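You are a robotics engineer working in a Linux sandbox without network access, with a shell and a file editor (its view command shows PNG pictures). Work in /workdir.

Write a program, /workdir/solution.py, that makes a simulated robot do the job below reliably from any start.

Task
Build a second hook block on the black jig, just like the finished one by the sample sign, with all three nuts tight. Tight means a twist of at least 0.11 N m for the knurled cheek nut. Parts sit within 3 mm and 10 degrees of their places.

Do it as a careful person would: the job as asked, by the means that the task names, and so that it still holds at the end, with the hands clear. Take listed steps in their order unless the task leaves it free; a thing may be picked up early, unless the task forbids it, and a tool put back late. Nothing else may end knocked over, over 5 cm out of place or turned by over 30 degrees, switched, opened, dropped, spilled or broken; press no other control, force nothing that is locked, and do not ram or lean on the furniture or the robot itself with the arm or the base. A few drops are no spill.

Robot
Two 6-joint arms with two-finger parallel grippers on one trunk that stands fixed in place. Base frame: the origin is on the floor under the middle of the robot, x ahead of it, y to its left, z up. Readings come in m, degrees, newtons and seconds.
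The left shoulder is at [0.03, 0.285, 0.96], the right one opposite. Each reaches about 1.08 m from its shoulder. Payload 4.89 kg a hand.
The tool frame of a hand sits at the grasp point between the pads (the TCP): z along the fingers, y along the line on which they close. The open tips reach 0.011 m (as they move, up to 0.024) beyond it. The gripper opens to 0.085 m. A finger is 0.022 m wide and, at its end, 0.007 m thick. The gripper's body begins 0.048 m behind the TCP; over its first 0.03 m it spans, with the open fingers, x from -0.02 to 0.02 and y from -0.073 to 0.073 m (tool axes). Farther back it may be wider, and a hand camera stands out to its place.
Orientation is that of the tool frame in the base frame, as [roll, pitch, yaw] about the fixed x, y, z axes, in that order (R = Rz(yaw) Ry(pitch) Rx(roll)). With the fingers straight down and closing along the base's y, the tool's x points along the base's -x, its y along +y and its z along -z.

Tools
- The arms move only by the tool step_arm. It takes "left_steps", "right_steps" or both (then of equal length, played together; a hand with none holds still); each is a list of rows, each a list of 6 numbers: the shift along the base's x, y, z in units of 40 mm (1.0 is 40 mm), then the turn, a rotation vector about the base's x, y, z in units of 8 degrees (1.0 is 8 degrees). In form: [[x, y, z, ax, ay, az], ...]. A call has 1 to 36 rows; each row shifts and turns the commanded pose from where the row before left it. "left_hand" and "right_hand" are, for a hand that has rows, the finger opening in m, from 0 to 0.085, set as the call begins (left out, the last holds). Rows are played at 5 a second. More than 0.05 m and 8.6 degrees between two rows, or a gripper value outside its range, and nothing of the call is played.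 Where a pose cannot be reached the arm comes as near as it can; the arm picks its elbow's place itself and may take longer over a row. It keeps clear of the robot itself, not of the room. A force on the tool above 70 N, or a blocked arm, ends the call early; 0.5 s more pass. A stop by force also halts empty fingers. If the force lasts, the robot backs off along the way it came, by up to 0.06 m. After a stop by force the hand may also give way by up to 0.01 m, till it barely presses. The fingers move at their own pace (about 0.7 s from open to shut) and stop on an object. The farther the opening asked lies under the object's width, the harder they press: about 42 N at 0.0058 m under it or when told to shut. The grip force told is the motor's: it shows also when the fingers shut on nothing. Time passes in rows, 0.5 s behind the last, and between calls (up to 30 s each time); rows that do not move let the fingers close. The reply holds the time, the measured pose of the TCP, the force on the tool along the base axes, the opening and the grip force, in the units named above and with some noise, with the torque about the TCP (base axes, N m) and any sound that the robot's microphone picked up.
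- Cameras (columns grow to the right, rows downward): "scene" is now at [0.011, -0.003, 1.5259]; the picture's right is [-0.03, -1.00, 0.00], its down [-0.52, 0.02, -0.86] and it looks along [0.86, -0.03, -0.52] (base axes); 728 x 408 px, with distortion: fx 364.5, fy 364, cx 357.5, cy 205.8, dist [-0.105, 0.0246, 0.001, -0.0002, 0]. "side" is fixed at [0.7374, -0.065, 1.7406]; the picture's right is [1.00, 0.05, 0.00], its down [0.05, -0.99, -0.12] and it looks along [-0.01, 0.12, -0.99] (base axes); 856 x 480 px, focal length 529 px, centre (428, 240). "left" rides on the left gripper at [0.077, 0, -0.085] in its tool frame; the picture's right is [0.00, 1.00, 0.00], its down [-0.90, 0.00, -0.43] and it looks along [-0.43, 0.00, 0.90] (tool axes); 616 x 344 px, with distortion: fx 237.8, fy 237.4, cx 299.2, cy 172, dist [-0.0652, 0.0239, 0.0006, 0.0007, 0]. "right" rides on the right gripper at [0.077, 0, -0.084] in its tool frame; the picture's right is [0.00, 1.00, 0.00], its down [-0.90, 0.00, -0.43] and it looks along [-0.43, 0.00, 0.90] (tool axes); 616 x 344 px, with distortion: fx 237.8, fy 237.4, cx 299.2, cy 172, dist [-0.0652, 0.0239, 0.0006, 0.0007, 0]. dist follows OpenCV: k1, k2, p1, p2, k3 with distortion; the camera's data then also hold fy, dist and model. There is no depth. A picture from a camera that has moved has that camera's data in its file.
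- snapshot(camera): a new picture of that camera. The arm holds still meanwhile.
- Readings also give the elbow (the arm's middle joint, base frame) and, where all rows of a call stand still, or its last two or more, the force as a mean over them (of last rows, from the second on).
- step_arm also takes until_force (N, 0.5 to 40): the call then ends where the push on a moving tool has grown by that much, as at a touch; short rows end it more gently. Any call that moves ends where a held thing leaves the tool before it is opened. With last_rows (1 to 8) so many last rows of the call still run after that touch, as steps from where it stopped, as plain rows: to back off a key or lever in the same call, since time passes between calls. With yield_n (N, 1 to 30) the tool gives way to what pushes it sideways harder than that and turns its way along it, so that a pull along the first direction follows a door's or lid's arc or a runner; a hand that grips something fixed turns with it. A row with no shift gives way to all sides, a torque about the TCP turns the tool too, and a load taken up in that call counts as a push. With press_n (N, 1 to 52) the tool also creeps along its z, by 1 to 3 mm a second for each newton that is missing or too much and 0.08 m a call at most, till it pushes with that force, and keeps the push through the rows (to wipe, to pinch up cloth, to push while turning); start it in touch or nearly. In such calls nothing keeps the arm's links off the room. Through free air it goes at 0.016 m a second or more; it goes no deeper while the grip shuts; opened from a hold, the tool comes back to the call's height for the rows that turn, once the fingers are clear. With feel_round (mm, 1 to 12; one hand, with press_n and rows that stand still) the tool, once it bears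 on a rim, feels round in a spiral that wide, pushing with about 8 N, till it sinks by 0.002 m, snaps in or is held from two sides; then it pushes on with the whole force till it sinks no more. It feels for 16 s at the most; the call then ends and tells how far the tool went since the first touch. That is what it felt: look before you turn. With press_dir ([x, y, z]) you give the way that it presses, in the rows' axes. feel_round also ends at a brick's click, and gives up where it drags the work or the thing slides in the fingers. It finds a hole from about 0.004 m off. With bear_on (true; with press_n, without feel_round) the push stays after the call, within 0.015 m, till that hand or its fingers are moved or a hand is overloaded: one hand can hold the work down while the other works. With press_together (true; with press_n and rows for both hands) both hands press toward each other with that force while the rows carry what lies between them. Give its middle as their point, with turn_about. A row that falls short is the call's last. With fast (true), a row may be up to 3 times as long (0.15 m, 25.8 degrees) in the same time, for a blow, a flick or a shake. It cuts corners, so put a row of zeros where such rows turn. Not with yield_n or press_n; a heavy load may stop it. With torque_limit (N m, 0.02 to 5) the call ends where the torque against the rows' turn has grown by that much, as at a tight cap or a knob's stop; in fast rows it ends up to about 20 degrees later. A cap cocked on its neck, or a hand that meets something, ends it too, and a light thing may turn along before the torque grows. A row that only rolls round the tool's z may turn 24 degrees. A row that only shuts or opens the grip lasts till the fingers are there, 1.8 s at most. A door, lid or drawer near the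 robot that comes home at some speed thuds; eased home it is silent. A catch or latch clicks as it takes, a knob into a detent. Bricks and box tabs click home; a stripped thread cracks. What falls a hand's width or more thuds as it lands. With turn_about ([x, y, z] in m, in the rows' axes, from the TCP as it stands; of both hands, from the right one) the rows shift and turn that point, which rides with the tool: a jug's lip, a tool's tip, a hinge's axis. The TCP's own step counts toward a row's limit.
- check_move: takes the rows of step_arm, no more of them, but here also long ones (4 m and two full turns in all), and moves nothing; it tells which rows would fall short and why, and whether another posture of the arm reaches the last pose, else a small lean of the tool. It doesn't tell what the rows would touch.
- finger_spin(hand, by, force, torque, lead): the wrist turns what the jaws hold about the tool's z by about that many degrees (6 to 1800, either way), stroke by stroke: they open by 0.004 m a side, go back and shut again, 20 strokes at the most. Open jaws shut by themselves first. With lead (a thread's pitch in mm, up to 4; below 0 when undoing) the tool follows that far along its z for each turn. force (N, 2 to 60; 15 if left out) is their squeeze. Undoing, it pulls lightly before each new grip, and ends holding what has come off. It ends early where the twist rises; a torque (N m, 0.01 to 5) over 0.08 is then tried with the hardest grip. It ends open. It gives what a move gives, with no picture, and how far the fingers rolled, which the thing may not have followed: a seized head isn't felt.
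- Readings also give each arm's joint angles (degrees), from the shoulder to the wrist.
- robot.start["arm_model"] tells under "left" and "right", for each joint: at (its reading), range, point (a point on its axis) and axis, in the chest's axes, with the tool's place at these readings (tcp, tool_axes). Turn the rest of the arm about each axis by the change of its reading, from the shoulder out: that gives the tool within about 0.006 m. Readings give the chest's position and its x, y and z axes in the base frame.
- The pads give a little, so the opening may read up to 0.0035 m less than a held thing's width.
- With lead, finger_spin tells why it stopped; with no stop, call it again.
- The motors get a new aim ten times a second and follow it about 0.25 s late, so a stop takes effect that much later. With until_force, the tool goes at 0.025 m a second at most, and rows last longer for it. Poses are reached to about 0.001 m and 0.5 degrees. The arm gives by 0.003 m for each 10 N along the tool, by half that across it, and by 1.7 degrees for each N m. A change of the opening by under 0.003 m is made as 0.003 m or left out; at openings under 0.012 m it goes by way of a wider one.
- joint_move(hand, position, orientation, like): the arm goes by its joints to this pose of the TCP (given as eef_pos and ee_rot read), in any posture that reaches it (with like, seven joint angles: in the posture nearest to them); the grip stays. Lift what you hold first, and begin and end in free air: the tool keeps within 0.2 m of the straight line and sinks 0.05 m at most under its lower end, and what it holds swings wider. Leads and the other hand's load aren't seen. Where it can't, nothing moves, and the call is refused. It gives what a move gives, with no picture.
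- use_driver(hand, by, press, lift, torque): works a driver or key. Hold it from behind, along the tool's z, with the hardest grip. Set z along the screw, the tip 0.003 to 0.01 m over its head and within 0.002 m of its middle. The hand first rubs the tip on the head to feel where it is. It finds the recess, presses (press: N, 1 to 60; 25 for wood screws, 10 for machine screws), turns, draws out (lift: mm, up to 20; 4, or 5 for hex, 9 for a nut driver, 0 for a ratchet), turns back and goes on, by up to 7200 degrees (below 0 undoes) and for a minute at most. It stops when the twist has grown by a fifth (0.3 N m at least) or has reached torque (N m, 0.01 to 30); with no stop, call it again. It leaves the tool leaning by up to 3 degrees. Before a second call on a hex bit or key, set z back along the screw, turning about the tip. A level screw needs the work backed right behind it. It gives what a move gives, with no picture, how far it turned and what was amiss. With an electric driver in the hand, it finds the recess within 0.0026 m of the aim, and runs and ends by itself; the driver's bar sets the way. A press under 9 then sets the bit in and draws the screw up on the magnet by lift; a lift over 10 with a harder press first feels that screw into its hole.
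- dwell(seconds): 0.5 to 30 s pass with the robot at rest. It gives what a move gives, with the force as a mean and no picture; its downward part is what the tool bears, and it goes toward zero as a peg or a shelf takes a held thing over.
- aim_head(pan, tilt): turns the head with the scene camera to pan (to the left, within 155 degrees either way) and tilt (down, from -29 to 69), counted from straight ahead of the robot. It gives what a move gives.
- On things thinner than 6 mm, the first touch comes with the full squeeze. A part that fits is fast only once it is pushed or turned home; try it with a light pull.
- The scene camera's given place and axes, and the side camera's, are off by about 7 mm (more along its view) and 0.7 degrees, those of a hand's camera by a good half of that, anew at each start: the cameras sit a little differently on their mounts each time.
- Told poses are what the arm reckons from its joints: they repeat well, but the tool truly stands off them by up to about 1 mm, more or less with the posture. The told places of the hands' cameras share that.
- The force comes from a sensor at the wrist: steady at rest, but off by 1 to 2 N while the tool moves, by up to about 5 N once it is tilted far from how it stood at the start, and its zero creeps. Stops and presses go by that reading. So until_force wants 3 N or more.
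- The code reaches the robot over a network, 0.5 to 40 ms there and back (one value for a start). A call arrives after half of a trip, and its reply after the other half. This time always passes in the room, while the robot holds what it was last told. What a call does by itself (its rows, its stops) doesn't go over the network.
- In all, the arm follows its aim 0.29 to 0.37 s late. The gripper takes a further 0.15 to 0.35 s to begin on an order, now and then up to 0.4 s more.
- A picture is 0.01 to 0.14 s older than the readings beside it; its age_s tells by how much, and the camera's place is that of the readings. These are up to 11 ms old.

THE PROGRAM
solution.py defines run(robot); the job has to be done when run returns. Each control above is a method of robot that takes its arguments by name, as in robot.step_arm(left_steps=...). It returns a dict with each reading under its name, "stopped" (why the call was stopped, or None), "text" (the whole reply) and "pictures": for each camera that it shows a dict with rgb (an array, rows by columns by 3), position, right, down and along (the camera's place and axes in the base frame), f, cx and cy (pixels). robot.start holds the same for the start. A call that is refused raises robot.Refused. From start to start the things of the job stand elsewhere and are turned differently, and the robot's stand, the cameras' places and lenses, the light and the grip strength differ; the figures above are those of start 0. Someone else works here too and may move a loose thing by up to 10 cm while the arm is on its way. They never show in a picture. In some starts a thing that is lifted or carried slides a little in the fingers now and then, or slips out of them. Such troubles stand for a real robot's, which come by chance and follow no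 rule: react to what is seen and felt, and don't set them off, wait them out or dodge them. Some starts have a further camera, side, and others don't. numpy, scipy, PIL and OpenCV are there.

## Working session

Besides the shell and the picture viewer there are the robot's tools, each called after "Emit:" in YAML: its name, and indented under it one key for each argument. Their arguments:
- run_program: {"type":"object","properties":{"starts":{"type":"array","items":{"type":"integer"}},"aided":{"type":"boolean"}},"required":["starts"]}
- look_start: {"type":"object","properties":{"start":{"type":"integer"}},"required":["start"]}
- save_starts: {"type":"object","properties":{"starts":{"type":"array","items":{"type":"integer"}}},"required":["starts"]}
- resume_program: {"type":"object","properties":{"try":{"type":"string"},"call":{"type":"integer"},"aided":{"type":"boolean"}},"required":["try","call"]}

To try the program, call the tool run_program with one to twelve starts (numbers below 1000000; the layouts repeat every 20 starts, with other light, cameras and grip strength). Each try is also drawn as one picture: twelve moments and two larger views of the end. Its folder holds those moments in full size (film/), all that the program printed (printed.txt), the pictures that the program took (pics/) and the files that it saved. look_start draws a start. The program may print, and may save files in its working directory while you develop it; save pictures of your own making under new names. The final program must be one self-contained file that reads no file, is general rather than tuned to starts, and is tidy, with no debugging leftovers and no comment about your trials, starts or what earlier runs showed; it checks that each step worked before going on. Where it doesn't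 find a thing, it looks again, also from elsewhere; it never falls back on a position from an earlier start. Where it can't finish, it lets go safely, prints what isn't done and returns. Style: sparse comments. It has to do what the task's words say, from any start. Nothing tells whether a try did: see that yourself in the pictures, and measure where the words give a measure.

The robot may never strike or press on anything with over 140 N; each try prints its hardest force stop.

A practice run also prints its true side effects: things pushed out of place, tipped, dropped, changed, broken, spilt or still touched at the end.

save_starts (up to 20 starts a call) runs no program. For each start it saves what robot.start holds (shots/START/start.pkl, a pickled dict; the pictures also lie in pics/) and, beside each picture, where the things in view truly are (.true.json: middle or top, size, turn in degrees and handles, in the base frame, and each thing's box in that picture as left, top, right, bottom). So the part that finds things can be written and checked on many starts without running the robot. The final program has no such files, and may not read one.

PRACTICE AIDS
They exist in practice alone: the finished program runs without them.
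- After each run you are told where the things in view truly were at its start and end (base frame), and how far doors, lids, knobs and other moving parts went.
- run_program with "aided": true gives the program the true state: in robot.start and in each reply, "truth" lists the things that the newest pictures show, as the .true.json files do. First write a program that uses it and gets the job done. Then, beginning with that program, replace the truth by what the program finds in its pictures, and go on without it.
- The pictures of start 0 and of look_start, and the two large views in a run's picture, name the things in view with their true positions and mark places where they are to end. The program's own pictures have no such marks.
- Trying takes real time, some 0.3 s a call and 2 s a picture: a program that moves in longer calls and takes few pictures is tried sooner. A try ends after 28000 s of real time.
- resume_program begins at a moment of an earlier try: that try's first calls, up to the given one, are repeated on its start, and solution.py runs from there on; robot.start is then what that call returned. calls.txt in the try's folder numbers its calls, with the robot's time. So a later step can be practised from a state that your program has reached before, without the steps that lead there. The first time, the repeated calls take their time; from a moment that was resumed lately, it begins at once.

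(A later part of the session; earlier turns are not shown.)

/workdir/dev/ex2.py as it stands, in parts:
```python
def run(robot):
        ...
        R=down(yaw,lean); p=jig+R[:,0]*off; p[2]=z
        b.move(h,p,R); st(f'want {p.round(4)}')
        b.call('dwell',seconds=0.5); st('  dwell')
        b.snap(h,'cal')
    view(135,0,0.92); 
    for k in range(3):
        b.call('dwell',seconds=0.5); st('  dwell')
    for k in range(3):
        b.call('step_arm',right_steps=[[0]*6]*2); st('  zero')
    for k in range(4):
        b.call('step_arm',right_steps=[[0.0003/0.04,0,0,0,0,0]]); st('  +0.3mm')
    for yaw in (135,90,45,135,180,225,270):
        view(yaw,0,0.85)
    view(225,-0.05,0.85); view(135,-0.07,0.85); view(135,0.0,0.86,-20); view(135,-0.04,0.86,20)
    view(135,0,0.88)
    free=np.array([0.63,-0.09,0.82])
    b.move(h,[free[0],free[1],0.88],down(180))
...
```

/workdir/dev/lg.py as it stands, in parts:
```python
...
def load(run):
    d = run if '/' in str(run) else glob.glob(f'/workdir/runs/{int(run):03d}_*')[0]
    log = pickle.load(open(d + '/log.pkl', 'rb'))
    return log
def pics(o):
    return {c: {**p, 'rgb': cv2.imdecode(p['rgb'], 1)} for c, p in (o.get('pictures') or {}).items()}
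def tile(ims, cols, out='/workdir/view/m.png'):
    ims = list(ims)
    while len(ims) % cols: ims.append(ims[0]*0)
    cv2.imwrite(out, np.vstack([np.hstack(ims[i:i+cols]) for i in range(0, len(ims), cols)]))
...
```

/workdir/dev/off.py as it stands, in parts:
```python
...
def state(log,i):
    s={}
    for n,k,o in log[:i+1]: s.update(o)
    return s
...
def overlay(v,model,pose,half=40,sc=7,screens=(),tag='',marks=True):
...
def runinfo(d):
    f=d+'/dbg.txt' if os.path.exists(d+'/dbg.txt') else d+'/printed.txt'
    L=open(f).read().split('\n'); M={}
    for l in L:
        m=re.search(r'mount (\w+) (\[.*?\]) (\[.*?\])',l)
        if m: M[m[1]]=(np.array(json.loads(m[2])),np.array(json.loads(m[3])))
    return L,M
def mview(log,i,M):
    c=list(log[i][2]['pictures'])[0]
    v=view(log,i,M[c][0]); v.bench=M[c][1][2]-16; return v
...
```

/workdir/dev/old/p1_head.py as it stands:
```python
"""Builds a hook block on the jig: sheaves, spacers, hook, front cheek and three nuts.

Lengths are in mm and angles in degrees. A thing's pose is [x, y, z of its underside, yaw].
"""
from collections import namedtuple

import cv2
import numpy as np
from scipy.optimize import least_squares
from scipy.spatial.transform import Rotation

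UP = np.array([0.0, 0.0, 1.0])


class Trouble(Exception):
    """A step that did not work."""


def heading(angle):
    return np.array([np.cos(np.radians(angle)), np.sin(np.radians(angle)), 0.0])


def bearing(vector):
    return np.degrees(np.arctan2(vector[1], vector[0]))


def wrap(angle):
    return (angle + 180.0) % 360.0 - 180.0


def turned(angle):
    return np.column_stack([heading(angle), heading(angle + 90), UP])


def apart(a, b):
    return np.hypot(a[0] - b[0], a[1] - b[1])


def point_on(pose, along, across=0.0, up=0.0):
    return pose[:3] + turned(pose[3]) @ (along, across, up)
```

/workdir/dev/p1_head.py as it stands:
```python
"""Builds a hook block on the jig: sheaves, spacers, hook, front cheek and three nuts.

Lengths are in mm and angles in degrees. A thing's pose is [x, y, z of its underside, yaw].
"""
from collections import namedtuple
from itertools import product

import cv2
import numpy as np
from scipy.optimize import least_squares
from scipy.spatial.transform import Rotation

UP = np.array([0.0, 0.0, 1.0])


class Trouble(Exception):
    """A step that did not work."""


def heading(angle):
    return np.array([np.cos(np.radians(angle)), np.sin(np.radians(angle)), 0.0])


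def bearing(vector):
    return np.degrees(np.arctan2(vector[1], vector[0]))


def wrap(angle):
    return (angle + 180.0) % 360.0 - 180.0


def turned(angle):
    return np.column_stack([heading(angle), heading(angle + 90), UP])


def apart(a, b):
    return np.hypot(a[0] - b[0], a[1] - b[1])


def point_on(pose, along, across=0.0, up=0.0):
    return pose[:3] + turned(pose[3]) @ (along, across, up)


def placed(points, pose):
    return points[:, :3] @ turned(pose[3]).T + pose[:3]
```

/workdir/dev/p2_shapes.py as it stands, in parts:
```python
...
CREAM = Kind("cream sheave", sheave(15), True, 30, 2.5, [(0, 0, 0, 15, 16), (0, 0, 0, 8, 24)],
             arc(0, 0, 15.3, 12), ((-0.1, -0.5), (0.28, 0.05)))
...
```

```bash
cd /workdir; awk -F'[][]' '$2>=261 && $2<=640' runs/015_start26/dbg.txt | grep -v "limit\|snug -" | cut -c1-170 | head -60; echo; awk -F'[][]' '$2>=470 && $2<=495' runs/015_start26/dbg.txt | cut -c1-170; python3 - <<'E'
import sys; sys.path.insert(0,'dev')
from lg import *
log=load('/workdir/runs/015_start26')
for i in (223,224,225): print(log[i][1].get('right_steps')[:1], log[i][2]['text'][:420].replace('\n',' | ')); print(log[i][2]['stopped'])
E
```

```text
[340] snug [0.5, 0.5, 0.7, 1.1, 1.2, 1.1, 1.1, 1.4, 1.9]
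[340] end 7.1 [0.7, -0.6, 0.0] [0.09, 0.08, 0.19]
[343] tight middle nut 0.19 7.1 [-0.51, -0.99, 0.0, 0.0] 0.73
[343] === plan hook end nut 11.15 right (np.float64(180.0), 0) 0.0
[345] found nut 0.97 [530.77, -160.1, 759.14, 0.0] 0.98 eye [11.48, 0.98, -175.8]
[349] close [-0.54, -0.4, 0.0] 0.62
[350] touch 759.44 759.14
[353] gripped 19.5 28.5 top [-0.07, -0.34, 25.76] held [-1.06, -0.26, 25.76] 0.0 0.68
[356] held 19.5 [-0.15, 0.35, -0.0] 0.0 0.75
[356] jig 0.61 [716.6, -102.89, 775.14, 224.09] 0.77
[358] over 0 0 [-0.11, -0.09, -12.4] 0.0
[359] sunk 4.6 [0.29, -0.01, -4.6] [0.3, -0.2, 1.2]
[362] seated? hook end nut 0 [0.55, -0.25, 5.0, 0.0] 0.74 True
[362] === stroke hook end nut right 0 353.04 33.04
[364] jig 0.55 [716.73, -102.87, 775.14, 224.26] 0.78
[369] stroke 0.0 20.0 28.2 [-0.3, 0.0, 0.4] [0.02, -0.06, 0.01] [-0.19, -0.04, 26.56]
[370] end 0.89 [0.6, -0.3, 2.9] [-0.01, 0.02, -0.02]
[376] stroke 0.89 20.0 28.9 [0.6, -0.1, -0.9] [-0.02, 0.09, 0.0] [0.21, 0.06, 26.16]
[377] end 1.78 [0.4, -0.4, 2.6] [0.12, 0.07, 0.0]
[383] stroke 1.78 19.5 28.7 [0.2, 0.4, -0.2] [-0.04, 0.05, -0.01] [0.21, 0.26, 26.26]
[384] end 2.67 [0.2, -0.3, 2.1] [0.03, 0.04, 0.02]
[389] stroke 2.67 19.5 29.3 [0.5, 0.4, -0.5] [-0.05, 0.08, -0.02] [0.21, 0.16, 26.26]
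[390] end 3.56 [0.7, 0.7, -0.3] [-0.08, 0.13, 0.0]
[395] stroke 3.56 20.0 28.9 [0.5, 0.0, -0.6] [0.02, 0.07, -0.01] [0.31, 0.36, 26.66]
[396] end 4.45 [0.1, 0.5, 2.6] [-0.05, 0.07, 0.03]
[400] stroke 4.45 20.0 28.2 [0.4, -0.1, 0.2] [0.03, 0.05, -0.01] [0.41, 0.56, 26.36]
[401] end 5.34 [-0.3, 0.0, 2.8] [0.0, 0.01, 0.03]
[405] stroke 5.34 19.5 29.0 [0.2, 0.7, -0.6] [-0.09, 0.03, -0.01] [0.21, 0.16, 26.46]
[453] end 6.21 [0.4, -0.8, 0.2] [0.02, -0.01, -0.04]
[458] stroke 6.21 19.5 28.6 [-0.8, -0.3, -0.9] [0.06, -0.14, 0.01] [-0.29, 0.46, 25.96]
[492] !!! TROUBLE stopped in row 1 (right hand): the held thing left the tool; the commanded pose is now the measured one [675.9, -130.0, 828.9] 13.2
[496] jig 0.4 [714.6, -110.0, 775.14, 228.86] 0.61
[496] === stroke hook end nut right 0 352.17 32.17
[498] jig 0.36 [714.23, -109.37, 775.14, 229.21] 0.61
[502] stroke 0.0 20.0 28.7 [-0.8, 0.2, -0.5] [0.19, -0.04, -0.01] [-0.16, -0.26, 26.86]
[612] snug 0.1
[616] snug 0.1
[630] snug [0.6, 0.8, 0.6, 0.8, 0.3, 0.9, 0.8]
[630] end 0.9 [3.9, 6.0, 1.8] [-0.03, -0.07, 0.07]
[636] !!! TROUBLE the hook end nut is not between the fingers [680.7, -148.8, 827.7] 11.5
[640] jig 0.15 [725.82, -98.81, 775.14, 226.45] 0.23

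[470] snug -1.0
[471] limit -13.94 [-0.8, -2.4, 0.1] [0.02, 0.03, -0.15]
[472] snug -1.1
[473] limit -18.54 [-1.0, -2.6, -0.2] [-0.11, -0.11, -0.18]
[474] snug -1.1
[475] limit -24.04 [-0.9, -1.8, 0.5] [-0.04, -0.06, -0.1]
[476] snug -0.8
[477] limit -27.14 [-0.3, -3.0, 0.0] [0.04, -0.03, -0.19]
[478] snug -1.4
[479] limit -32.44 [0.8, -2.3, 0.4] [-0.04, 0.12, -0.15]
[480] snug -0.6
[481] limit -35.44 [0.7, -2.3, -0.1] [0.0, 0.01, -0.2]
[482] snug -1.2
[483] limit -40.84 [0.0, -1.2, -1.0] [0.03, 0.01, -0.19]
[484] snug -0.9
[485] limit -45.54 [-2.8, -1.0, 0.5] [0.05, -0.04, -0.22]
[486] snug -0.7
[487] limit -48.43 [-2.7, 0.1, -0.3] [-0.14, 0.09, -0.22]
[488] snug -1.3
[489] limit -53.23 [-3.4, 5.1, 1.3] [0.08, 0.1, -0.03]
[490] snug -1.3
[491] limit -71.04 [-0.1, 2.3, 2.3] [0.13, 0.19, -0.01]
[492] !!! TROUBLE stopped in row 1 (right hand): the held thing left the tool; the commanded pose is now the measured one [675.9, -130.0, 828.9] 13.2
[[-0.0, -0.0, -0.0012691018464734485, 0.0, 0.0, -2.855479154565259]] time: 414.9 | left_eef_pos: [0.4297, 0.3802, 1.0197] | left_ee_rot: [179.8, -0.1, -179.9] | left_wrist_force: [0.5, 0.1, -0.2] | left_wrist_torque: [-0.02, 0.07, 0.01] | left_width: 0.0248 | left_grip_force: 0.1 | left_joint angles: [-14.8, -17.9, 0.0, 123.1, 105.1, 90.2, -14.7] | left_elbow: [-0.0651, 0.3799, 1.364] | right_eef_pos: [0.7182, -0.1016, 0.8264] | right_ee_rot: [-180.0, -0.4, 130.3] | right_wrist_force: [0.3, -1.4, -0.6] | rig
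stopped in row 11 (right hand): the torque grew by the amount asked; the commanded pose is now the measured one
[[0.0, 0.0, 0.0, 0.0, 0.0, 0.0]] time: 416.5 | left_eef_pos: [0.4297, 0.3802, 1.0197] | left_ee_rot: [179.8, -0.1, -179.9] | left_wrist_force: [0.4, -0.1, -0.1] | left_mean force: [0.5, -0.01, -0.12] | left_wrist_torque: [0.03, 0.05, 0.02] | left_width: 0.0248 | left_grip_force: 0.1 | left_joint angles: [-14.8, -17.9, 0.0, 123.1, 105.1, 90.2, -14.7] | left_elbow: [-0.0651, 0.3799, 1.364] | right_eef_pos: [0.7183, -0.1016, 0.8264] | right_ee_rot: [-180.0, -0.4, 130.5] | rig
None
[[0.0, 0.0, -0.0010579354323135971, 0.0, 0.0, -2.3803547227055937]] time: 417.4 | left_eef_pos: [0.4297, 0.3802, 1.0197] | left_ee_rot: [179.8, -0.1, -179.9] | left_wrist_force: [0.4, 0.0, -0.1] | left_wrist_torque: [-0.01, 0.05, 0.01] | left_width: 0.0248 | left_grip_force: 0.0 | left_joint angles: [-14.8, -17.9, 0.0, 123.1, 105.1, 90.2, -14.7] | left_elbow: [-0.0651, 0.3799, 1.364] | right_eef_pos: [0.7182, -0.1016, 0.8264] | right_ee_rot: [-180.0, -0.4, 122.9] | right_wrist_force: [0.0, -0.2, -0.2] | rig
stopped in row 2 (right hand): the torque grew by the amount asked; the commanded pose is now the measured one
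```

```bash
cd /workdir; cat runs/012_start3/dbg.txt 2>/dev/null | cut -c1-190 | tail -32; echo; cat runs/013_start3/dbg.txt | cut -c1-190 | tail -30
```

```text
[31] slow [753.8, -136.2, 828.5] 135.1 19.6 19.2 [-0.2, 0.6, 0.0] [-0.04, -0.01, -0.04] stopped in row 3 (right hand): the torque grew by the amount 400.2
[32] fine [753.8, -136.1, 828.6] 133.2 19.6 19.8 [-0.2, 0.9, -0.1] [-0.04, 0.0, 0.03]  401.5
[33] fine [753.8, -136.2, 828.6] 131.4 19.6 19.2 [-0.5, 0.3, 0.1] [0.02, -0.06, 0.0]  402.7
[34] fine [753.8, -136.2, 828.7] 129.3 19.6 19.5 [-0.3, 0.6, -0.1] [-0.04, -0.04, -0.02]  404.0
[35] fine [753.8, -136.2, 828.7] 127.3 19.6 19.5 [-0.4, 0.5, -0.3] [-0.07, -0.03, -0.02]  405.3
[36] fine [753.9, -136.2, 828.8] 125.1 19.6 19.0 [-0.6, 0.4, 0.1] [-0.04, -0.07, -0.01]  406.6
[37] fine [753.9, -136.2, 828.8] 123.4 19.6 18.8 [-0.4, 0.3, 0.1] [0.01, -0.06, 0.0]  407.8
[38] fine [753.9, -136.2, 828.9] 121.4 19.6 19.3 [-0.7, 0.3, -0.3] [0.01, -0.09, 0.01]  409.1
[39] fine [753.9, -136.2, 829.0] 119.2 19.6 19.4 [-0.5, 0.1, 0.2] [0.03, -0.06, 0.03]  410.4
[40] fine [754.0, -136.1, 828.5] 117.1 19.6 19.0 [-0.4, 0.6, -0.1] [-0.01, -0.07, 0.0]  411.6
[41] fine [754.0, -136.1, 828.6] 115.3 19.6 19.4 [-0.2, 0.3, 0.3] [-0.01, -0.04, 0.0]  412.9
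[42] fine [754.0, -136.1, 828.6] 113.2 19.6 19.5 [-0.4, 0.3, 0.1] [0.0, -0.04, -0.01]  414.2
[43] fine [754.0, -136.1, 828.7] 111.1 19.6 19.6 [0.1, 0.5, -0.3] [-0.04, 0.03, 0.0]  415.4
[44] fine [754.1, -136.1, 828.7] 109.3 19.6 19.6 [-0.6, 0.7, 0.3] [-0.07, -0.07, 0.01]  416.7
[45] fine [754.1, -136.1, 828.8] 107.2 19.6 19.7 [-0.7, 0.4, -0.2] [-0.03, -0.09, -0.01]  418.0
[46] fine [754.1, -136.1, 828.9] 105.2 19.6 19.2 [-0.5, 0.7, 0.2] [0.0, -0.05, 0.01]  419.3
[47] fine [754.1, -136.1, 829.0] 103.4 19.6 19.3 [-0.3, 0.3, -0.3] [-0.01, -0.03, -0.01]  420.5
[48] fine [754.1, -135.9, 828.6] 101.4 19.6 19.2 [-0.4, 0.6, 0.1] [0.0, -0.04, 0.0]  421.8
[49] fine [754.1, -135.9, 828.5] 99.3 19.6 19.2 [-0.2, 0.4, -0.3] [0.03, -0.03, -0.02]  423.1
[50] fine [754.1, -136.0, 828.6] 97.2 19.6 19.2 [0.1, 0.3, -0.1] [0.01, 0.03, 0.0]  424.4
[51] fine [754.1, -136.0, 828.6] 95.5 19.6 19.6 [-0.3, 0.8, 0.1] [-0.08, -0.05, 0.0]  425.6
[52] fine [754.1, -135.9, 829.0] 93.2 19.6 19.4 [-0.6, 0.5, -0.2] [-0.01, -0.04, 0.02]  426.9
[53] fine [754.1, -135.9, 828.9] 91.2 19.6 19.1 [-0.9, 0.7, 0.0] [0.0, -0.09, 0.02]  428.2
[54] fine [754.3, -135.7, 828.6] 89.2 19.6 19.4 [-0.1, 0.5, 0.1] [-0.02, -0.01, -0.01]  429.4
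[55] fine [754.3, -135.7, 828.7] 87.2 19.6 19.4 [-0.5, 0.7, -0.3] [-0.02, -0.05, -0.01]  430.7
[56] fine [754.3, -135.7, 828.7] 85.2 19.6 19.3 [-0.2, 0.6, 0.1] [-0.04, 0.0, 0.0]  432.0
[57] fine [754.3, -135.7, 828.7] 83.6 19.6 19.9 [-0.6, 0.8, 0.0] [-0.1, -0.07, 0.01]  433.2
[58] fine [754.3, -135.7, 828.7] 81.5 19.6 19.4 [-0.3, 0.6, 0.1] [-0.07, -0.05, 0.01]  434.5
[59] fine [754.3, -135.7, 828.8] 79.4 19.6 19.6 [-1.0, 0.1, -0.2] [0.0, -0.12, -0.01]  435.8
[60] fine [754.3, -135.8, 828.8] 77.2 19.6 19.4 [-0.5, 0.2, 0.0] [-0.01, -0.08, 0.01]  437.1
[61] fine [754.3, -135.8, 828.8] 75.1 19.6 18.8 [-0.6, 0.5, 0.3] [-0.04, -0.05, 0.01]  438.3
[62] open [754.3, -135.8, 828.8] 75.1 28.0 0.0 [-0.3, 0.1, -0.4] [0.03, -0.06, -0.01]  440.7

[40] dwell [754.5, -135.9, 827.8] 352.0 20.0 24.9 [0.1, 0.4, -0.1] [-0.06, 0.0, -0.03]  421.5
[41] dwell [754.5, -136.0, 827.8] 352.0 20.0 24.8 [0.0, 0.2, 0.2] [-0.02, -0.01, -0.03]  423.5
[42] dwell [754.5, -136.0, 827.8] 352.0 20.0 25.1 [0.0, 0.2, 0.3] [-0.01, 0.0, -0.02]  425.5
[44] slow [754.0, -136.3, 827.6] 242.0 20.0 25.1 [-1.0, 0.5, 0.2] [-0.01, -0.09, 0.0]  429.8
[45] slow [753.7, -136.3, 827.6] 232.1 20.0 25.0 [-0.4, 0.8, -0.1] [-0.07, 0.05, 0.01]  431.0
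[46] slow [754.0, -136.4, 827.8] 221.8 20.0 24.5 [-0.4, 0.5, 0.2] [-0.03, 0.01, -0.01]  432.3
[47] slow [753.9, -136.4, 827.8] 211.9 20.0 24.7 [-0.7, 0.6, 0.2] [-0.04, -0.02, -0.01]  433.6
[48] slow [753.9, -136.3, 827.9] 201.8 20.0 24.8 [-0.1, 0.3, -0.4] [0.0, 0.01, -0.01]  434.8
[49] slow [753.9, -136.2, 828.0] 192.0 20.0 25.1 [-0.7, 0.6, -0.1] [0.01, -0.06, -0.02]  436.1
[50] slow [753.9, -136.1, 828.1] 181.9 20.0 24.6 [-0.7, 0.7, 0.1] [0.0, -0.07, -0.01]  437.4
[51] slow [753.9, -136.1, 828.1] 172.0 20.0 24.6 [-0.2, 0.6, -0.2] [-0.02, 0.01, -0.01]  438.7
[52] slow [753.9, -136.1, 828.4] 162.2 20.0 24.4 [-0.6, 0.8, -0.3] [-0.04, -0.08, 0.01]  439.9
[53] slow [753.9, -136.0, 828.5] 152.0 20.0 24.9 [-0.8, 0.7, 0.1] [-0.02, -0.09, -0.01]  441.2
[54] slow [753.8, -135.9, 828.6] 142.0 20.0 24.9 [-0.8, 0.6, -0.1] [0.0, -0.06, -0.01]  442.5
[55] slow [754.4, -135.8, 828.0] 132.0 19.6 24.9 [0.1, 0.7, 0.0] [-0.05, -0.06, 0.02]  443.7
[56] slow [754.5, -135.6, 828.0] 122.3 19.6 24.5 [-0.2, 0.6, -0.4] [-0.03, -0.06, 0.06]  445.0
[57] slow [754.4, -135.6, 828.2] 112.1 19.6 25.2 [-0.5, 0.4, -0.3] [-0.05, 0.05, 0.11]  446.3
[58] fine [754.4, -135.7, 828.2] 108.1 19.6 24.4 [-0.3, 0.4, -0.4] [-0.07, -0.05, 0.13]  447.6
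[59] fine [754.5, -135.6, 828.2] 104.3 19.6 25.5 [-0.5, 0.4, 0.2] [-0.01, -0.08, 0.12]  448.8
[60] fine [754.5, -135.7, 828.3] 100.2 20.0 25.0 [-0.6, 0.3, -0.2] [-0.03, -0.07, 0.13]  450.1
[61] fine [754.5, -135.6, 828.5] 96.2 20.0 24.4 [-0.1, 0.5, -0.5] [-0.03, -0.03, 0.12]  451.4
[62] fine [754.5, -135.8, 828.7] 92.2 20.0 24.8 [-0.5, 0.4, -0.5] [-0.05, -0.05, 0.07]  452.6
[63] fine [754.5, -135.7, 828.3] 88.3 19.6 25.0 [-0.4, 0.8, 0.0] [-0.04, 0.01, 0.08]  453.9
[64] fine [754.5, -135.7, 828.4] 84.3 19.6 25.0 [-0.5, 0.5, -0.1] [-0.07, -0.06, 0.16]  455.2
[65] fine [754.5, -135.7, 828.5] 80.2 20.0 25.0 [-0.2, 0.7, -0.4] [-0.05, -0.03, 0.16]  456.4
[66] fine [754.5, -135.7, 828.6] 76.4 20.0 25.3 [-0.7, 1.0, -0.1] [-0.12, -0.09, 0.13]  457.7
[67] fine [754.5, -135.7, 828.6] 72.1 20.0 24.4 [-0.3, 1.2, 0.0] [-0.11, -0.04, 0.09]  459.9
[68] fine [754.2, -135.6, 828.5] 68.1 20.0 25.0 [-1.3, 0.5, -0.3] [-0.03, -0.03, 0.06]  461.2
[69] fine [754.2, -135.6, 828.5] 63.9 19.6 24.5 [-0.7, 0.5, -0.5] [-0.03, -0.05, 0.06]  462.4
[70] open [754.2, -135.6, 828.4] 63.9 28.0 0.1 [-0.5, 0.2, -0.3] [-0.01, -0.08, -0.01]  463.9
```

```bash
cd /workdir; for d in runs/015_*; do echo $d $(stat -c '%y' $d/solution.py $d/dbg.txt $d/log.pkl $d/film.png $d/pics/003_left.png 2>/dev/null | cut -c9-19); done; stat -c '%y %n' solution.py; head -3 runs/015_start26/calls.txt | cut -c1-200; ls runs/015_start20/pics | wc -l; df -h /workdir | tail -1
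```

```text
runs/015_start20 31 04:00:35 31 10:44:55 31 10:45:03 01 00:00:00
runs/015_start21 31 04:00:35 31 04:11:40 31 04:11:45 01 00:00:00
runs/015_start26 31 04:00:34 31 04:41:42 31 04:41:45 01 00:00:00 01 00:00:00
runs/015_start28 31 04:00:52 31 06:34:33 31 06:34:36 01 00:00:00
runs/015_start31 31 04:00:51 31 05:34:53 31 05:34:56 01 00:00:00
runs/015_start32 31 04:00:35 31 10:15:24 31 10:15:28 01 00:00:00
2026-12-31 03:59:02.247662562 +0000 solution.py
1 2.1 s step_arm
2 4.1 s step_arm
3 4.1 s snapshot
194
/dev/vda        252G  2.7G   79G   4% /
```

```bash
cd /workdir; grep -v " cal \| seen " runs/015_start21/dbg.txt | cut -c1-200 | head -50; python3 dev/lg.py /workdir/runs/015_start21 0.75 4 - 43 138:147 165:172
```

```text
[3] find_jig [932.4, -17.14, 775.0, 268.0] 0.53 [932.4, -17.14, 775.0, 270.0] 0.56
[13] mount left [-0.76, -2.78, -1.38, -0.01, 0.2, -0.03] [930.04, -16.36, 774.06, 269.95]
[24] mount right [3.37, 4.08, 4.51, 0.27, 0.16, 0.21] [930.72, -16.14, 774.82, 269.85]
[41] === plan cream sheave 21.32 left (np.float64(180.0), 16) -30.0
[43] found cream sheave 0.58 [802.46, 266.4, 758.06, 0.0] 0.47 eye [10.87, -0.91, -159.09]
[47] jig 0.62 [931.29, -16.03, 774.82, 269.95] 0.8
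[64] === plan cream sheave 21.39 left (np.float64(180.0), 16) -30.0
[66] found cream sheave 0.61 [802.54, 266.28, 758.06, 0.0] 0.5 eye [10.25, -0.45, -159.23]
[70] jig 0.6 [930.73, -16.59, 774.82, 269.97] 0.79
[87] === plan cream sheave 21.34 left (np.float64(180.0), 16) -30.0
[89] found cream sheave 0.57 [802.26, 266.18, 758.06, 0.0] 0.43 eye [10.62, -1.11, -158.78]
[93] jig 0.59 [929.71, -16.42, 774.82, 269.96] 0.79
[110] === plan cream sheave 21.17 left (np.float64(180.0), 16) -30.0
[112] found cream sheave 0.6 [802.47, 266.08, 758.06, 0.0] 0.51 eye [11.66, -1.01, -160.82]
[116] close [-0.91, -0.03, 0.26] 0.53
[117] touch 760.46 758.06
[120] gripped 30.0 42.7 top [8.61, 0.28, 29.72] held [7.97, -0.74, 29.91] 0.0 0.62
[123] held 30.0 [-0.85, -0.08, 0.23] 0.0 0.67
[123] jig 0.69 [930.16, -16.68, 774.06, 270.1] 0.81
[125] over 0 0 [-9.77, 0.04, -36.63] -0.02
[126] sunk 0.0 [0.04, -0.18, -0.01] [-0.8, -0.3, 3.6]
[130] seated? cream sheave 0 [0.13, -0.62, 0.0, 0.0] 0.88 True
[130] === plan teal sheave 23.99 left (np.float64(165.0), 16) -30.0
[132] found teal sheave 0.9 [941.71, 249.21, 758.06, 0.0] 0.71 eye [11.06, -1.98, -155.4]
[137] close [-1.24, -0.32, 0.35] 0.71
[138] touch 760.96 758.06
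[141] gripped 50.0 42.6 top [7.55, 0.5, 27.84] held [5.88, -0.52, 28.31] 0.0 0.65
[143] !!! TROUBLE stopped in row 4 (left hand): the held thing left the tool; the commanded pose is now the measured one [929.9, 130.5, 848.7] 42.5
[147] jig 0.5 [930.5, -16.71, 774.82, 269.97] 0.78
[164] === plan teal sheave 28.46 left (np.float64(165.0), 24) -30.0
[166] found teal sheave 0.93 [1013.16, 195.53, 758.06, 0.0] 0.92 eye [30.07, -1.66, -159.22]
[170] close [-2.15, -0.26, 0.96] 0.66
[176] jig 0.51 [930.87, -16.71, 774.82, 269.99] 0.8
[193] === plan teal sheave 49.66 left (np.float64(210.0), 24) -75.0
[195] found teal sheave 0.89 [1012.87, 195.93, 758.06, 0.0] 0.88 eye [35.08, 21.97, -162.16]
[201] close [-1.36, -0.12, 0.6] 0.63
[207] jig 0.51 [930.88, -16.49, 774.82, 269.92] 0.82
[224] stage 52.43 left (np.float64(120.0), 32) [770.92, 13.74, 758.82, 30.0]
[226] found teal sheave 0.93 [1012.68, 194.71, 758.06, 0.0] 0.86 eye [16.78, -8.38, -151.15]
[232] close [-2.85, 0.1, 1.77] 0.55
[232] !!! TROUBLE the teal sheave has been moved [1010.8, 198.7, 789.5] 64.4
[237] jig 0.52 [930.95, -16.72, 774.82, 269.97] 0.81
[254] stage 52.44 left (np.float64(120.0), 32) [770.96, 13.37, 758.82, 30.0]
[256] found teal sheave 0.93 [1012.53, 194.71, 758.06, 0.0] 0.87 eye [16.67, -7.19, -149.46]
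[262] close [-2.54, 0.05, 1.58] 0.68
[262] !!! TROUBLE the teal sheave has been moved [1010.0, 199.2, 789.2] 64.4
[267] jig 0.5 [930.8, -16.94, 774.82, 269.95] 0.8
[284] stage 52.37 left (np.float64(120.0), 32) [770.83, 13.19, 758.82, 30.0]
[286] found teal sheave 0.94 [1012.51, 194.7, 758.06, 0.0] 0.9 eye [17.46, -8.17, -150.36]
[292] close [-2.2, 0.24, 1.38] 0.61
```

View /workdir/view/m.png

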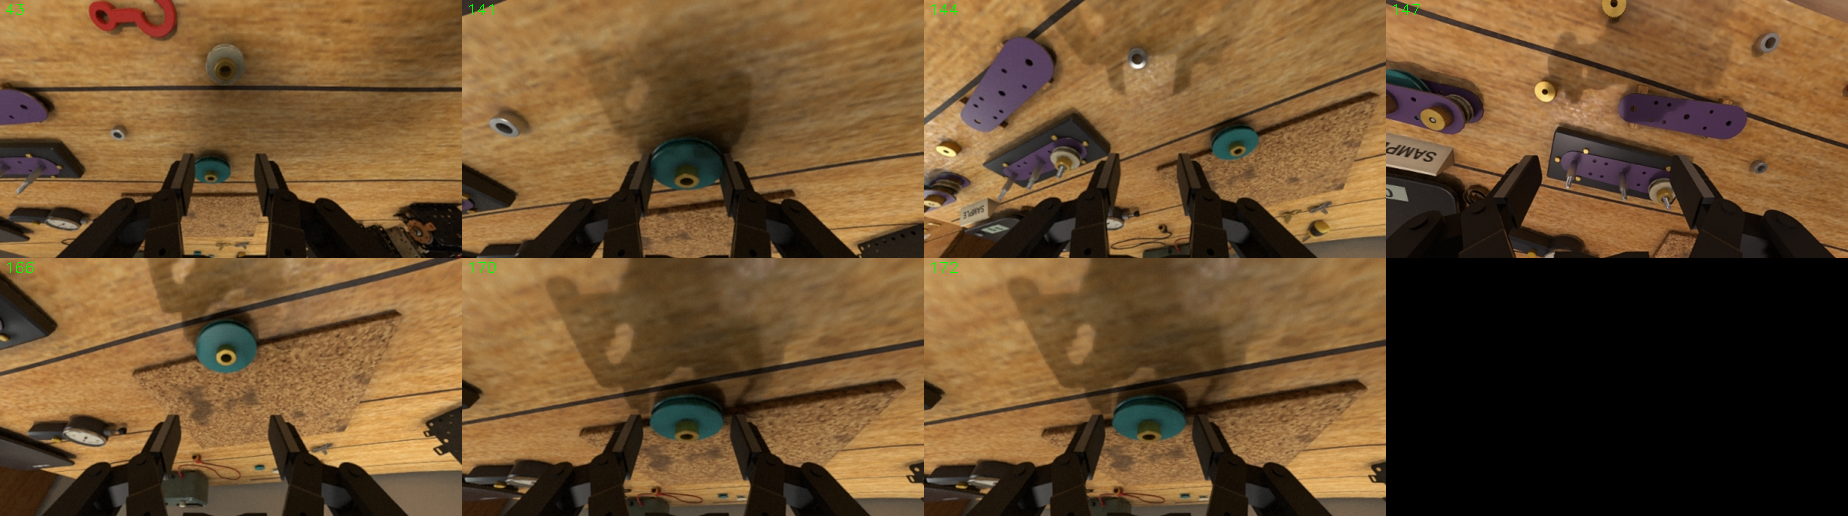

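```bash
cd /workdir; python3 - <<'E'
import sys; sys.path.insert(0,'dev')
from off import *
log=load('/workdir/runs/015_start21')
for i in (116,117,137,138,141,142,143,170,171,201,202):
    o=log[i][2]; s=state(log,i); print(i,log[i][0],np.array(s['left_eef_pos'])*1000,s['left_ee_rot'],s['left_width'],s['left_wrist_force'],s['left_grip_force'],(o.get('stopped') or '')[:70], o['text'][-60:] if i==143 else '')
print(np.array(log[143][1]['left_steps']))
E
for s in 20 26 28 31 32; do echo == $s; grep -B7 TROUBLE runs/015_start$s/dbg.txt | awk -F'[][]' '$2<240' | grep -v " seen \|seated" | cut -c1-170; done
```

```text
116 snapshot [802.6 266.  790.7] [-179.8, 16.1, 179.8] 0.0448 [-1.3, -0.9, 0.2] 0.0  
117 step_arm [802.4 265.8 784.5] [-179.9, 16.1, 179.8] 0.0448 [-1.2, -0.8, 0.8] 0.1 stopped in row 9 (left hand): the force on the tool changed by as much 
137 snapshot [941.3 248.9 788.5] [-179.8, 15.8, 164.9] 0.0644 [-0.7, -0.4, 0.8] 0.1  
138 step_arm [941.2 248.7 781. ] [-179.9, 15.8, 164.9] 0.0644 [-1.1, -0.7, 1.4] 0.2 stopped in row 12 (left hand): the force on the tool changed by as muc 
141 snapshot [941.3 248.9 786.9] [-179.8, 15.8, 164.9] 0.05 [-1.2, -0.5, -0.1] 42.6  
142 step_arm [941.1 249.  848.9] [-179.9, 16.4, 164.9] 0.05 [-1.1, -0.2, -0.1] 43.3  
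143 step_arm [929.9 130.5 848.7] [179.5, 16.0, 151.6] 0.0425 [-0.8, -0.3, 0.6] 0.1 stopped in row 4 (left hand): the held thing left the tool; the comman ng left the tool; the commanded pose is now the measured one
170 snapshot [1012.   196.   788.9] [-180.0, 24.0, 165.1] 0.064 [-1.3, -0.6, 1.1] 0.0  
171 step_arm [1011.8  195.9  788.7] [179.9, 24.0, 165.0] 0.064 [-2.0, -0.6, 1.9] 0.8 stopped in row 4 (left hand): the force on the tool changed by as much 
201 snapshot [1011.9  195.1  789.3] [-180.0, 23.9, -150.3] 0.0644 [-1.8, -1.3, 6.1] 1.5  
202 step_arm [1012.3  194.9  789.3] [-180.0, 23.8, -150.3] 0.0644 [-3.9, -1.2, 3.1] 0.8 stopped in row 5 (left hand): the force on the tool changed by as much 
[[-0.09 -0.97 -0.    0.01  0.   -0.54]
 [-0.09 -0.97 -0.    0.    0.01 -0.54]
 [-0.09 -0.97 -0.    0.    0.01 -0.54]
 [-0.09 -0.97 -0.    0.    0.01 -0.54]
 [-0.09 -0.97 -0.    0.    0.01 -0.54]
 [-0.09 -0.97 -0.    0.    0.01 -0.54]
 [-0.09 -0.97 -0.    0.    0.01 -0.54]
 [ 0.    0.    0.    0.    0.    0.  ]
 [ 0.    0.    0.    0.    0.    0.  ]]
== 20
[54] jig 0.55 [880.38, -67.37, 772.8, 269.85] 0.87
[57] over 0 0 [-4.66, 0.04, -38.12] 0.19
[58] sunk 0.0 [0.44, -0.09, -0.06] [0.2, 0.0, 0.9]
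[62] === plan teal sheave 20.09 left (np.float64(165.0), 16) -30.0
[64] found teal sheave 0.86 [905.9, 77.9, 756.8, 0.0] 0.74 eye [7.1, -1.7, -147.59]
[67] close [0.19, 0.04, -0.05] 0.2
[67] !!! TROUBLE the teal sheave has been moved [905.9, 77.7, 786.8] 63.5
--
--
--
--
--
--
== 26
--
--
--
--
--
== 28
[41] === plan cream sheave 2.04 left (np.float64(180.0), 0) 0.0
[43] found cream sheave 0.89 [793.85, 216.24, 759.12, 0.0] 0.89 eye [9.33, -1.99, -172.17]
[46] close [-0.11, -0.43, 0.0] 0.1
[46] !!! TROUBLE the cream sheave has been moved [793.8, 215.8, 788.7] 43.9
--
--
--
--
--
--
--
--
== 31
[163] jig 0.73 [681.99, 3.67, 776.37, 225.99] 0.85
[163] hook 0.91 -0.51 0.7
[163] === plan middle nut 10.63 right (np.float64(210.0), 0) 0.0
[165] found nut 0.96 [492.29, -8.58, 760.37, 0.0] 0.96 eye [6.26, 0.13, -173.82]
[168] close [-0.65, 0.47, 0.0] 0.66
[169] touch 759.91 760.37
[172] gripped 19.9 21.0 top [0.2, -0.11, 24.63] held [-0.56, 0.78, 24.62] 0.0 0.9
[173] !!! TROUBLE stopped in row 7 (right hand): the held thing left the tool; the commanded pose is now the measured one [491.9, -8.3, 847.1] 11.3
--
--
--
--
--
--
--
== 32
[97] sunk 3.7 [1.42, 0.3, -3.7] [3.9, 0.7, -0.1]
[101] over -2 0 [-0.92, 0.12, -5.8] 0.0
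[102] sunk 3.6 [-0.81, 0.17, -3.6] [-2.6, -0.1, 0.8]
[105] over 1 1 [0.65, 0.96, -6.3] 0.1
[106] sunk 3.8 [0.59, 0.84, -3.8] [0.7, 0.3, 0.9]
[109] over 1 -1 [0.48, -0.69, -5.5] 0.1
[110] sunk 3.9 [0.71, -0.78, -3.9] [0.8, 1.2, 0.9]
[111] !!! TROUBLE the teal sheave does not go onto its pin [683.0, 73.1, 804.9] 49.6
--
[207] jig 0.45 [681.27, 72.34, 776.22, 225.04] 0.73
[210] over 0 0 [-0.57, -0.36, -30.4] 0.17
[211] sunk 0.1 [-0.45, -0.12, -0.1] [0.1, 0.3, 1.2]
[214] === plan upper spacer 4.72 left (np.float64(180.0), 0) 45.0
[216] found spacer 0.97 [774.24, 225.29, 760.22, 0.0] 0.98 eye [6.61, 3.59, -165.72]
[219] close [1.0, -1.54, -0.01] 0.12
[219] !!! TROUBLE the spacer has been moved [774.2, 225.6, 789.0] 30.0
--
--
--
--
--
--
```

```bash
cd /workdir; awk -F'[][]' '$2>=58 && $2<=92' runs/015_start32/dbg.txt | cut -c1-170; awk -F'[][]' '$2>=135 && $2<=160' runs/015_start32/dbg.txt | grep -v seen| cut -c1-170; grep -h "mount\|touch" runs/015_start2[068]/dbg.txt | awk '/mount/{print; next} {printf "%s/%s ", $3,$4}' | cut -c1-250; cat > /tmp/h.py <<'E'
import sys; sys.path.insert(0,'dev')
from off import *
ims=[]
d='/workdir/runs/015_start21'; log=load(d); L,M=runinfo(d)
for i in (43,89): ims.append(overlay(mview(log,i,M),CREAM.shape,[802.4,266.3,758.06,0],45,4,tag=i))
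d='/workdir/runs/015_start32'; log=load(d); L,M=runinfo(d)
for i in [i for i in range(60,114) if log[i][0]=='snapshot'][2:]:
    im=list(pics(log[i][2]).values())[0]['rgb'][130:310,210:390,::-1]; im=cv2.resize(im,(360,360),interpolation=cv2.INTER_CUBIC); cv2.putText(im,str(i),(4,14),0,0.5,(0,255,0),1); ims.append(im)
tile(ims,5)
E
python3 /tmp/h.py
```

```text
[58] over 0 0 [0.07, 0.43, -38.5] 0.1
[59] sunk 0.2 [0.17, -0.03, -0.2] [0.6, 0.3, 0.9]
[63] seated? cream sheave 0 [0.3, -0.23, 0.0, 0.0] 0.61 True
[63] === plan teal sheave 1.14 left (np.float64(180.0), 0) 15.0
[65] found teal sheave 0.94 [869.27, 293.1, 760.22, 0.0] 0.91 eye [6.34, 3.23, -163.23]
[70] close [-1.08, 0.03, -0.0] 0.63
[71] touch 760.94 760.22
[74] gripped 49.6 21.3 top [0.29, -0.24, 23.98] held [-1.11, -0.26, 23.98] 0.0 0.62
[77] held 49.6 [0.02, -0.44, -0.0] 0.0 0.61
[77] jig 0.5 [681.98, 72.6, 776.22, 225.33] 0.76
[79] over 0 0 [-0.1, -0.54, -39.0] 0.0
[80] sunk 3.6 [-0.18, -0.09, -3.6] [0.3, 0.0, 0.6]
[82] over 1 0 [0.63, -0.23, -5.5] 0.1
[83] sunk 3.8 [0.67, 0.04, -3.8] [0.8, 0.5, 0.3]
[85] over -1 0 [-1.07, -0.22, -5.5] -0.0
[86] sunk 4.0 [-0.75, -0.24, -4.0] [0.2, 0.1, 1.0]
[88] over 0 1 [0.04, 0.69, -5.7] -0.0
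[89] sunk 3.8 [0.08, 0.91, -3.8] [0.9, 1.0, 0.8]
[91] over 0 -1 [-0.04, -0.77, -5.5] 0.0
[92] sunk 3.7 [0.17, -0.81, -3.7] [0.7, 0.4, 0.4]
[137] === plan teal sheave 1.15 left (np.float64(180.0), 0) 15.0
[140] found teal sheave 0.93 [869.24, 292.76, 760.22, 0.0] 0.91 eye [7.31, 5.43, -164.41]
[143] close [-0.95, 0.18, 0.0] 0.62
[144] touch 761.02 760.22
[147] gripped 49.6 20.6 top [0.81, -0.37, 24.28] held [0.11, -0.31, 24.28] 0.0 0.57
[150] held 49.6 [0.07, -0.03, -0.0] 0.0 0.64
[150] jig 0.49 [681.6, 71.58, 776.22, 225.05] 0.74
[152] over 0 0 [-0.0, 0.4, -39.1] 0.2
[153] sunk -0.1 [-0.51, 0.23, 0.1] [-0.1, 0.6, 3.1]
[157] seated? teal sheave 0 [0.39, 0.08, 0.0, 0.0] 0.7 True
[157] === plan lower spacer 7.0 right (np.float64(210.0), 0) 0.0
[160] found spacer 0.98 [544.61, 52.29, 759.96, 0.0] 0.93 eye [2.13, -0.26, -167.25]
[13] mount left [0.07, -2.31, 8.2, 0.06, 0.16, 0.06] [880.09, -67.22, 772.8, 269.89]
[24] mount right [4.05, -2.7, -1.79, -0.44, 0.62, -0.94] [879.68, -66.14, 776.03, 270.42]
759.43/756.8 759.36/756.8 759.61/760.03 759.72/760.03 759.33/760.03 759.54/760.03 759.47/760.03 759.61/760.03 [13] mount left [-0.4, -2.91, 7.75, -0.06, 0.33, 0.08] [716.47, -102.93, 774.93, 225.33]
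[24] mount right [0.71, -2.45, -4.19, 0.03, -0.5, 0.26] [716.74, -102.92, 775.14, 224.9]
759.76/758.93 759.57/758.93 759.51/759.14 759.28/759.14 759.27/758.93 759.24/759.14 759.61/759.14 759.44/759.14 [13] mount left [-1.83, -1.51, -0.5, -0.29, -0.29, 0.77] [830.43, -16.3, 775.12, 269.29]
[24] mount right [3.27, -1.27, 7.88, -0.47, 0.0, 0.24] [829.67, -15.55, 774.95, 269.87]
760.53/759.12 760.38/759.12 760.25/759.12 760.11/759.12 760.26/759.12 759.6/758.95 759.42/758.95 759.26/758.95 
```

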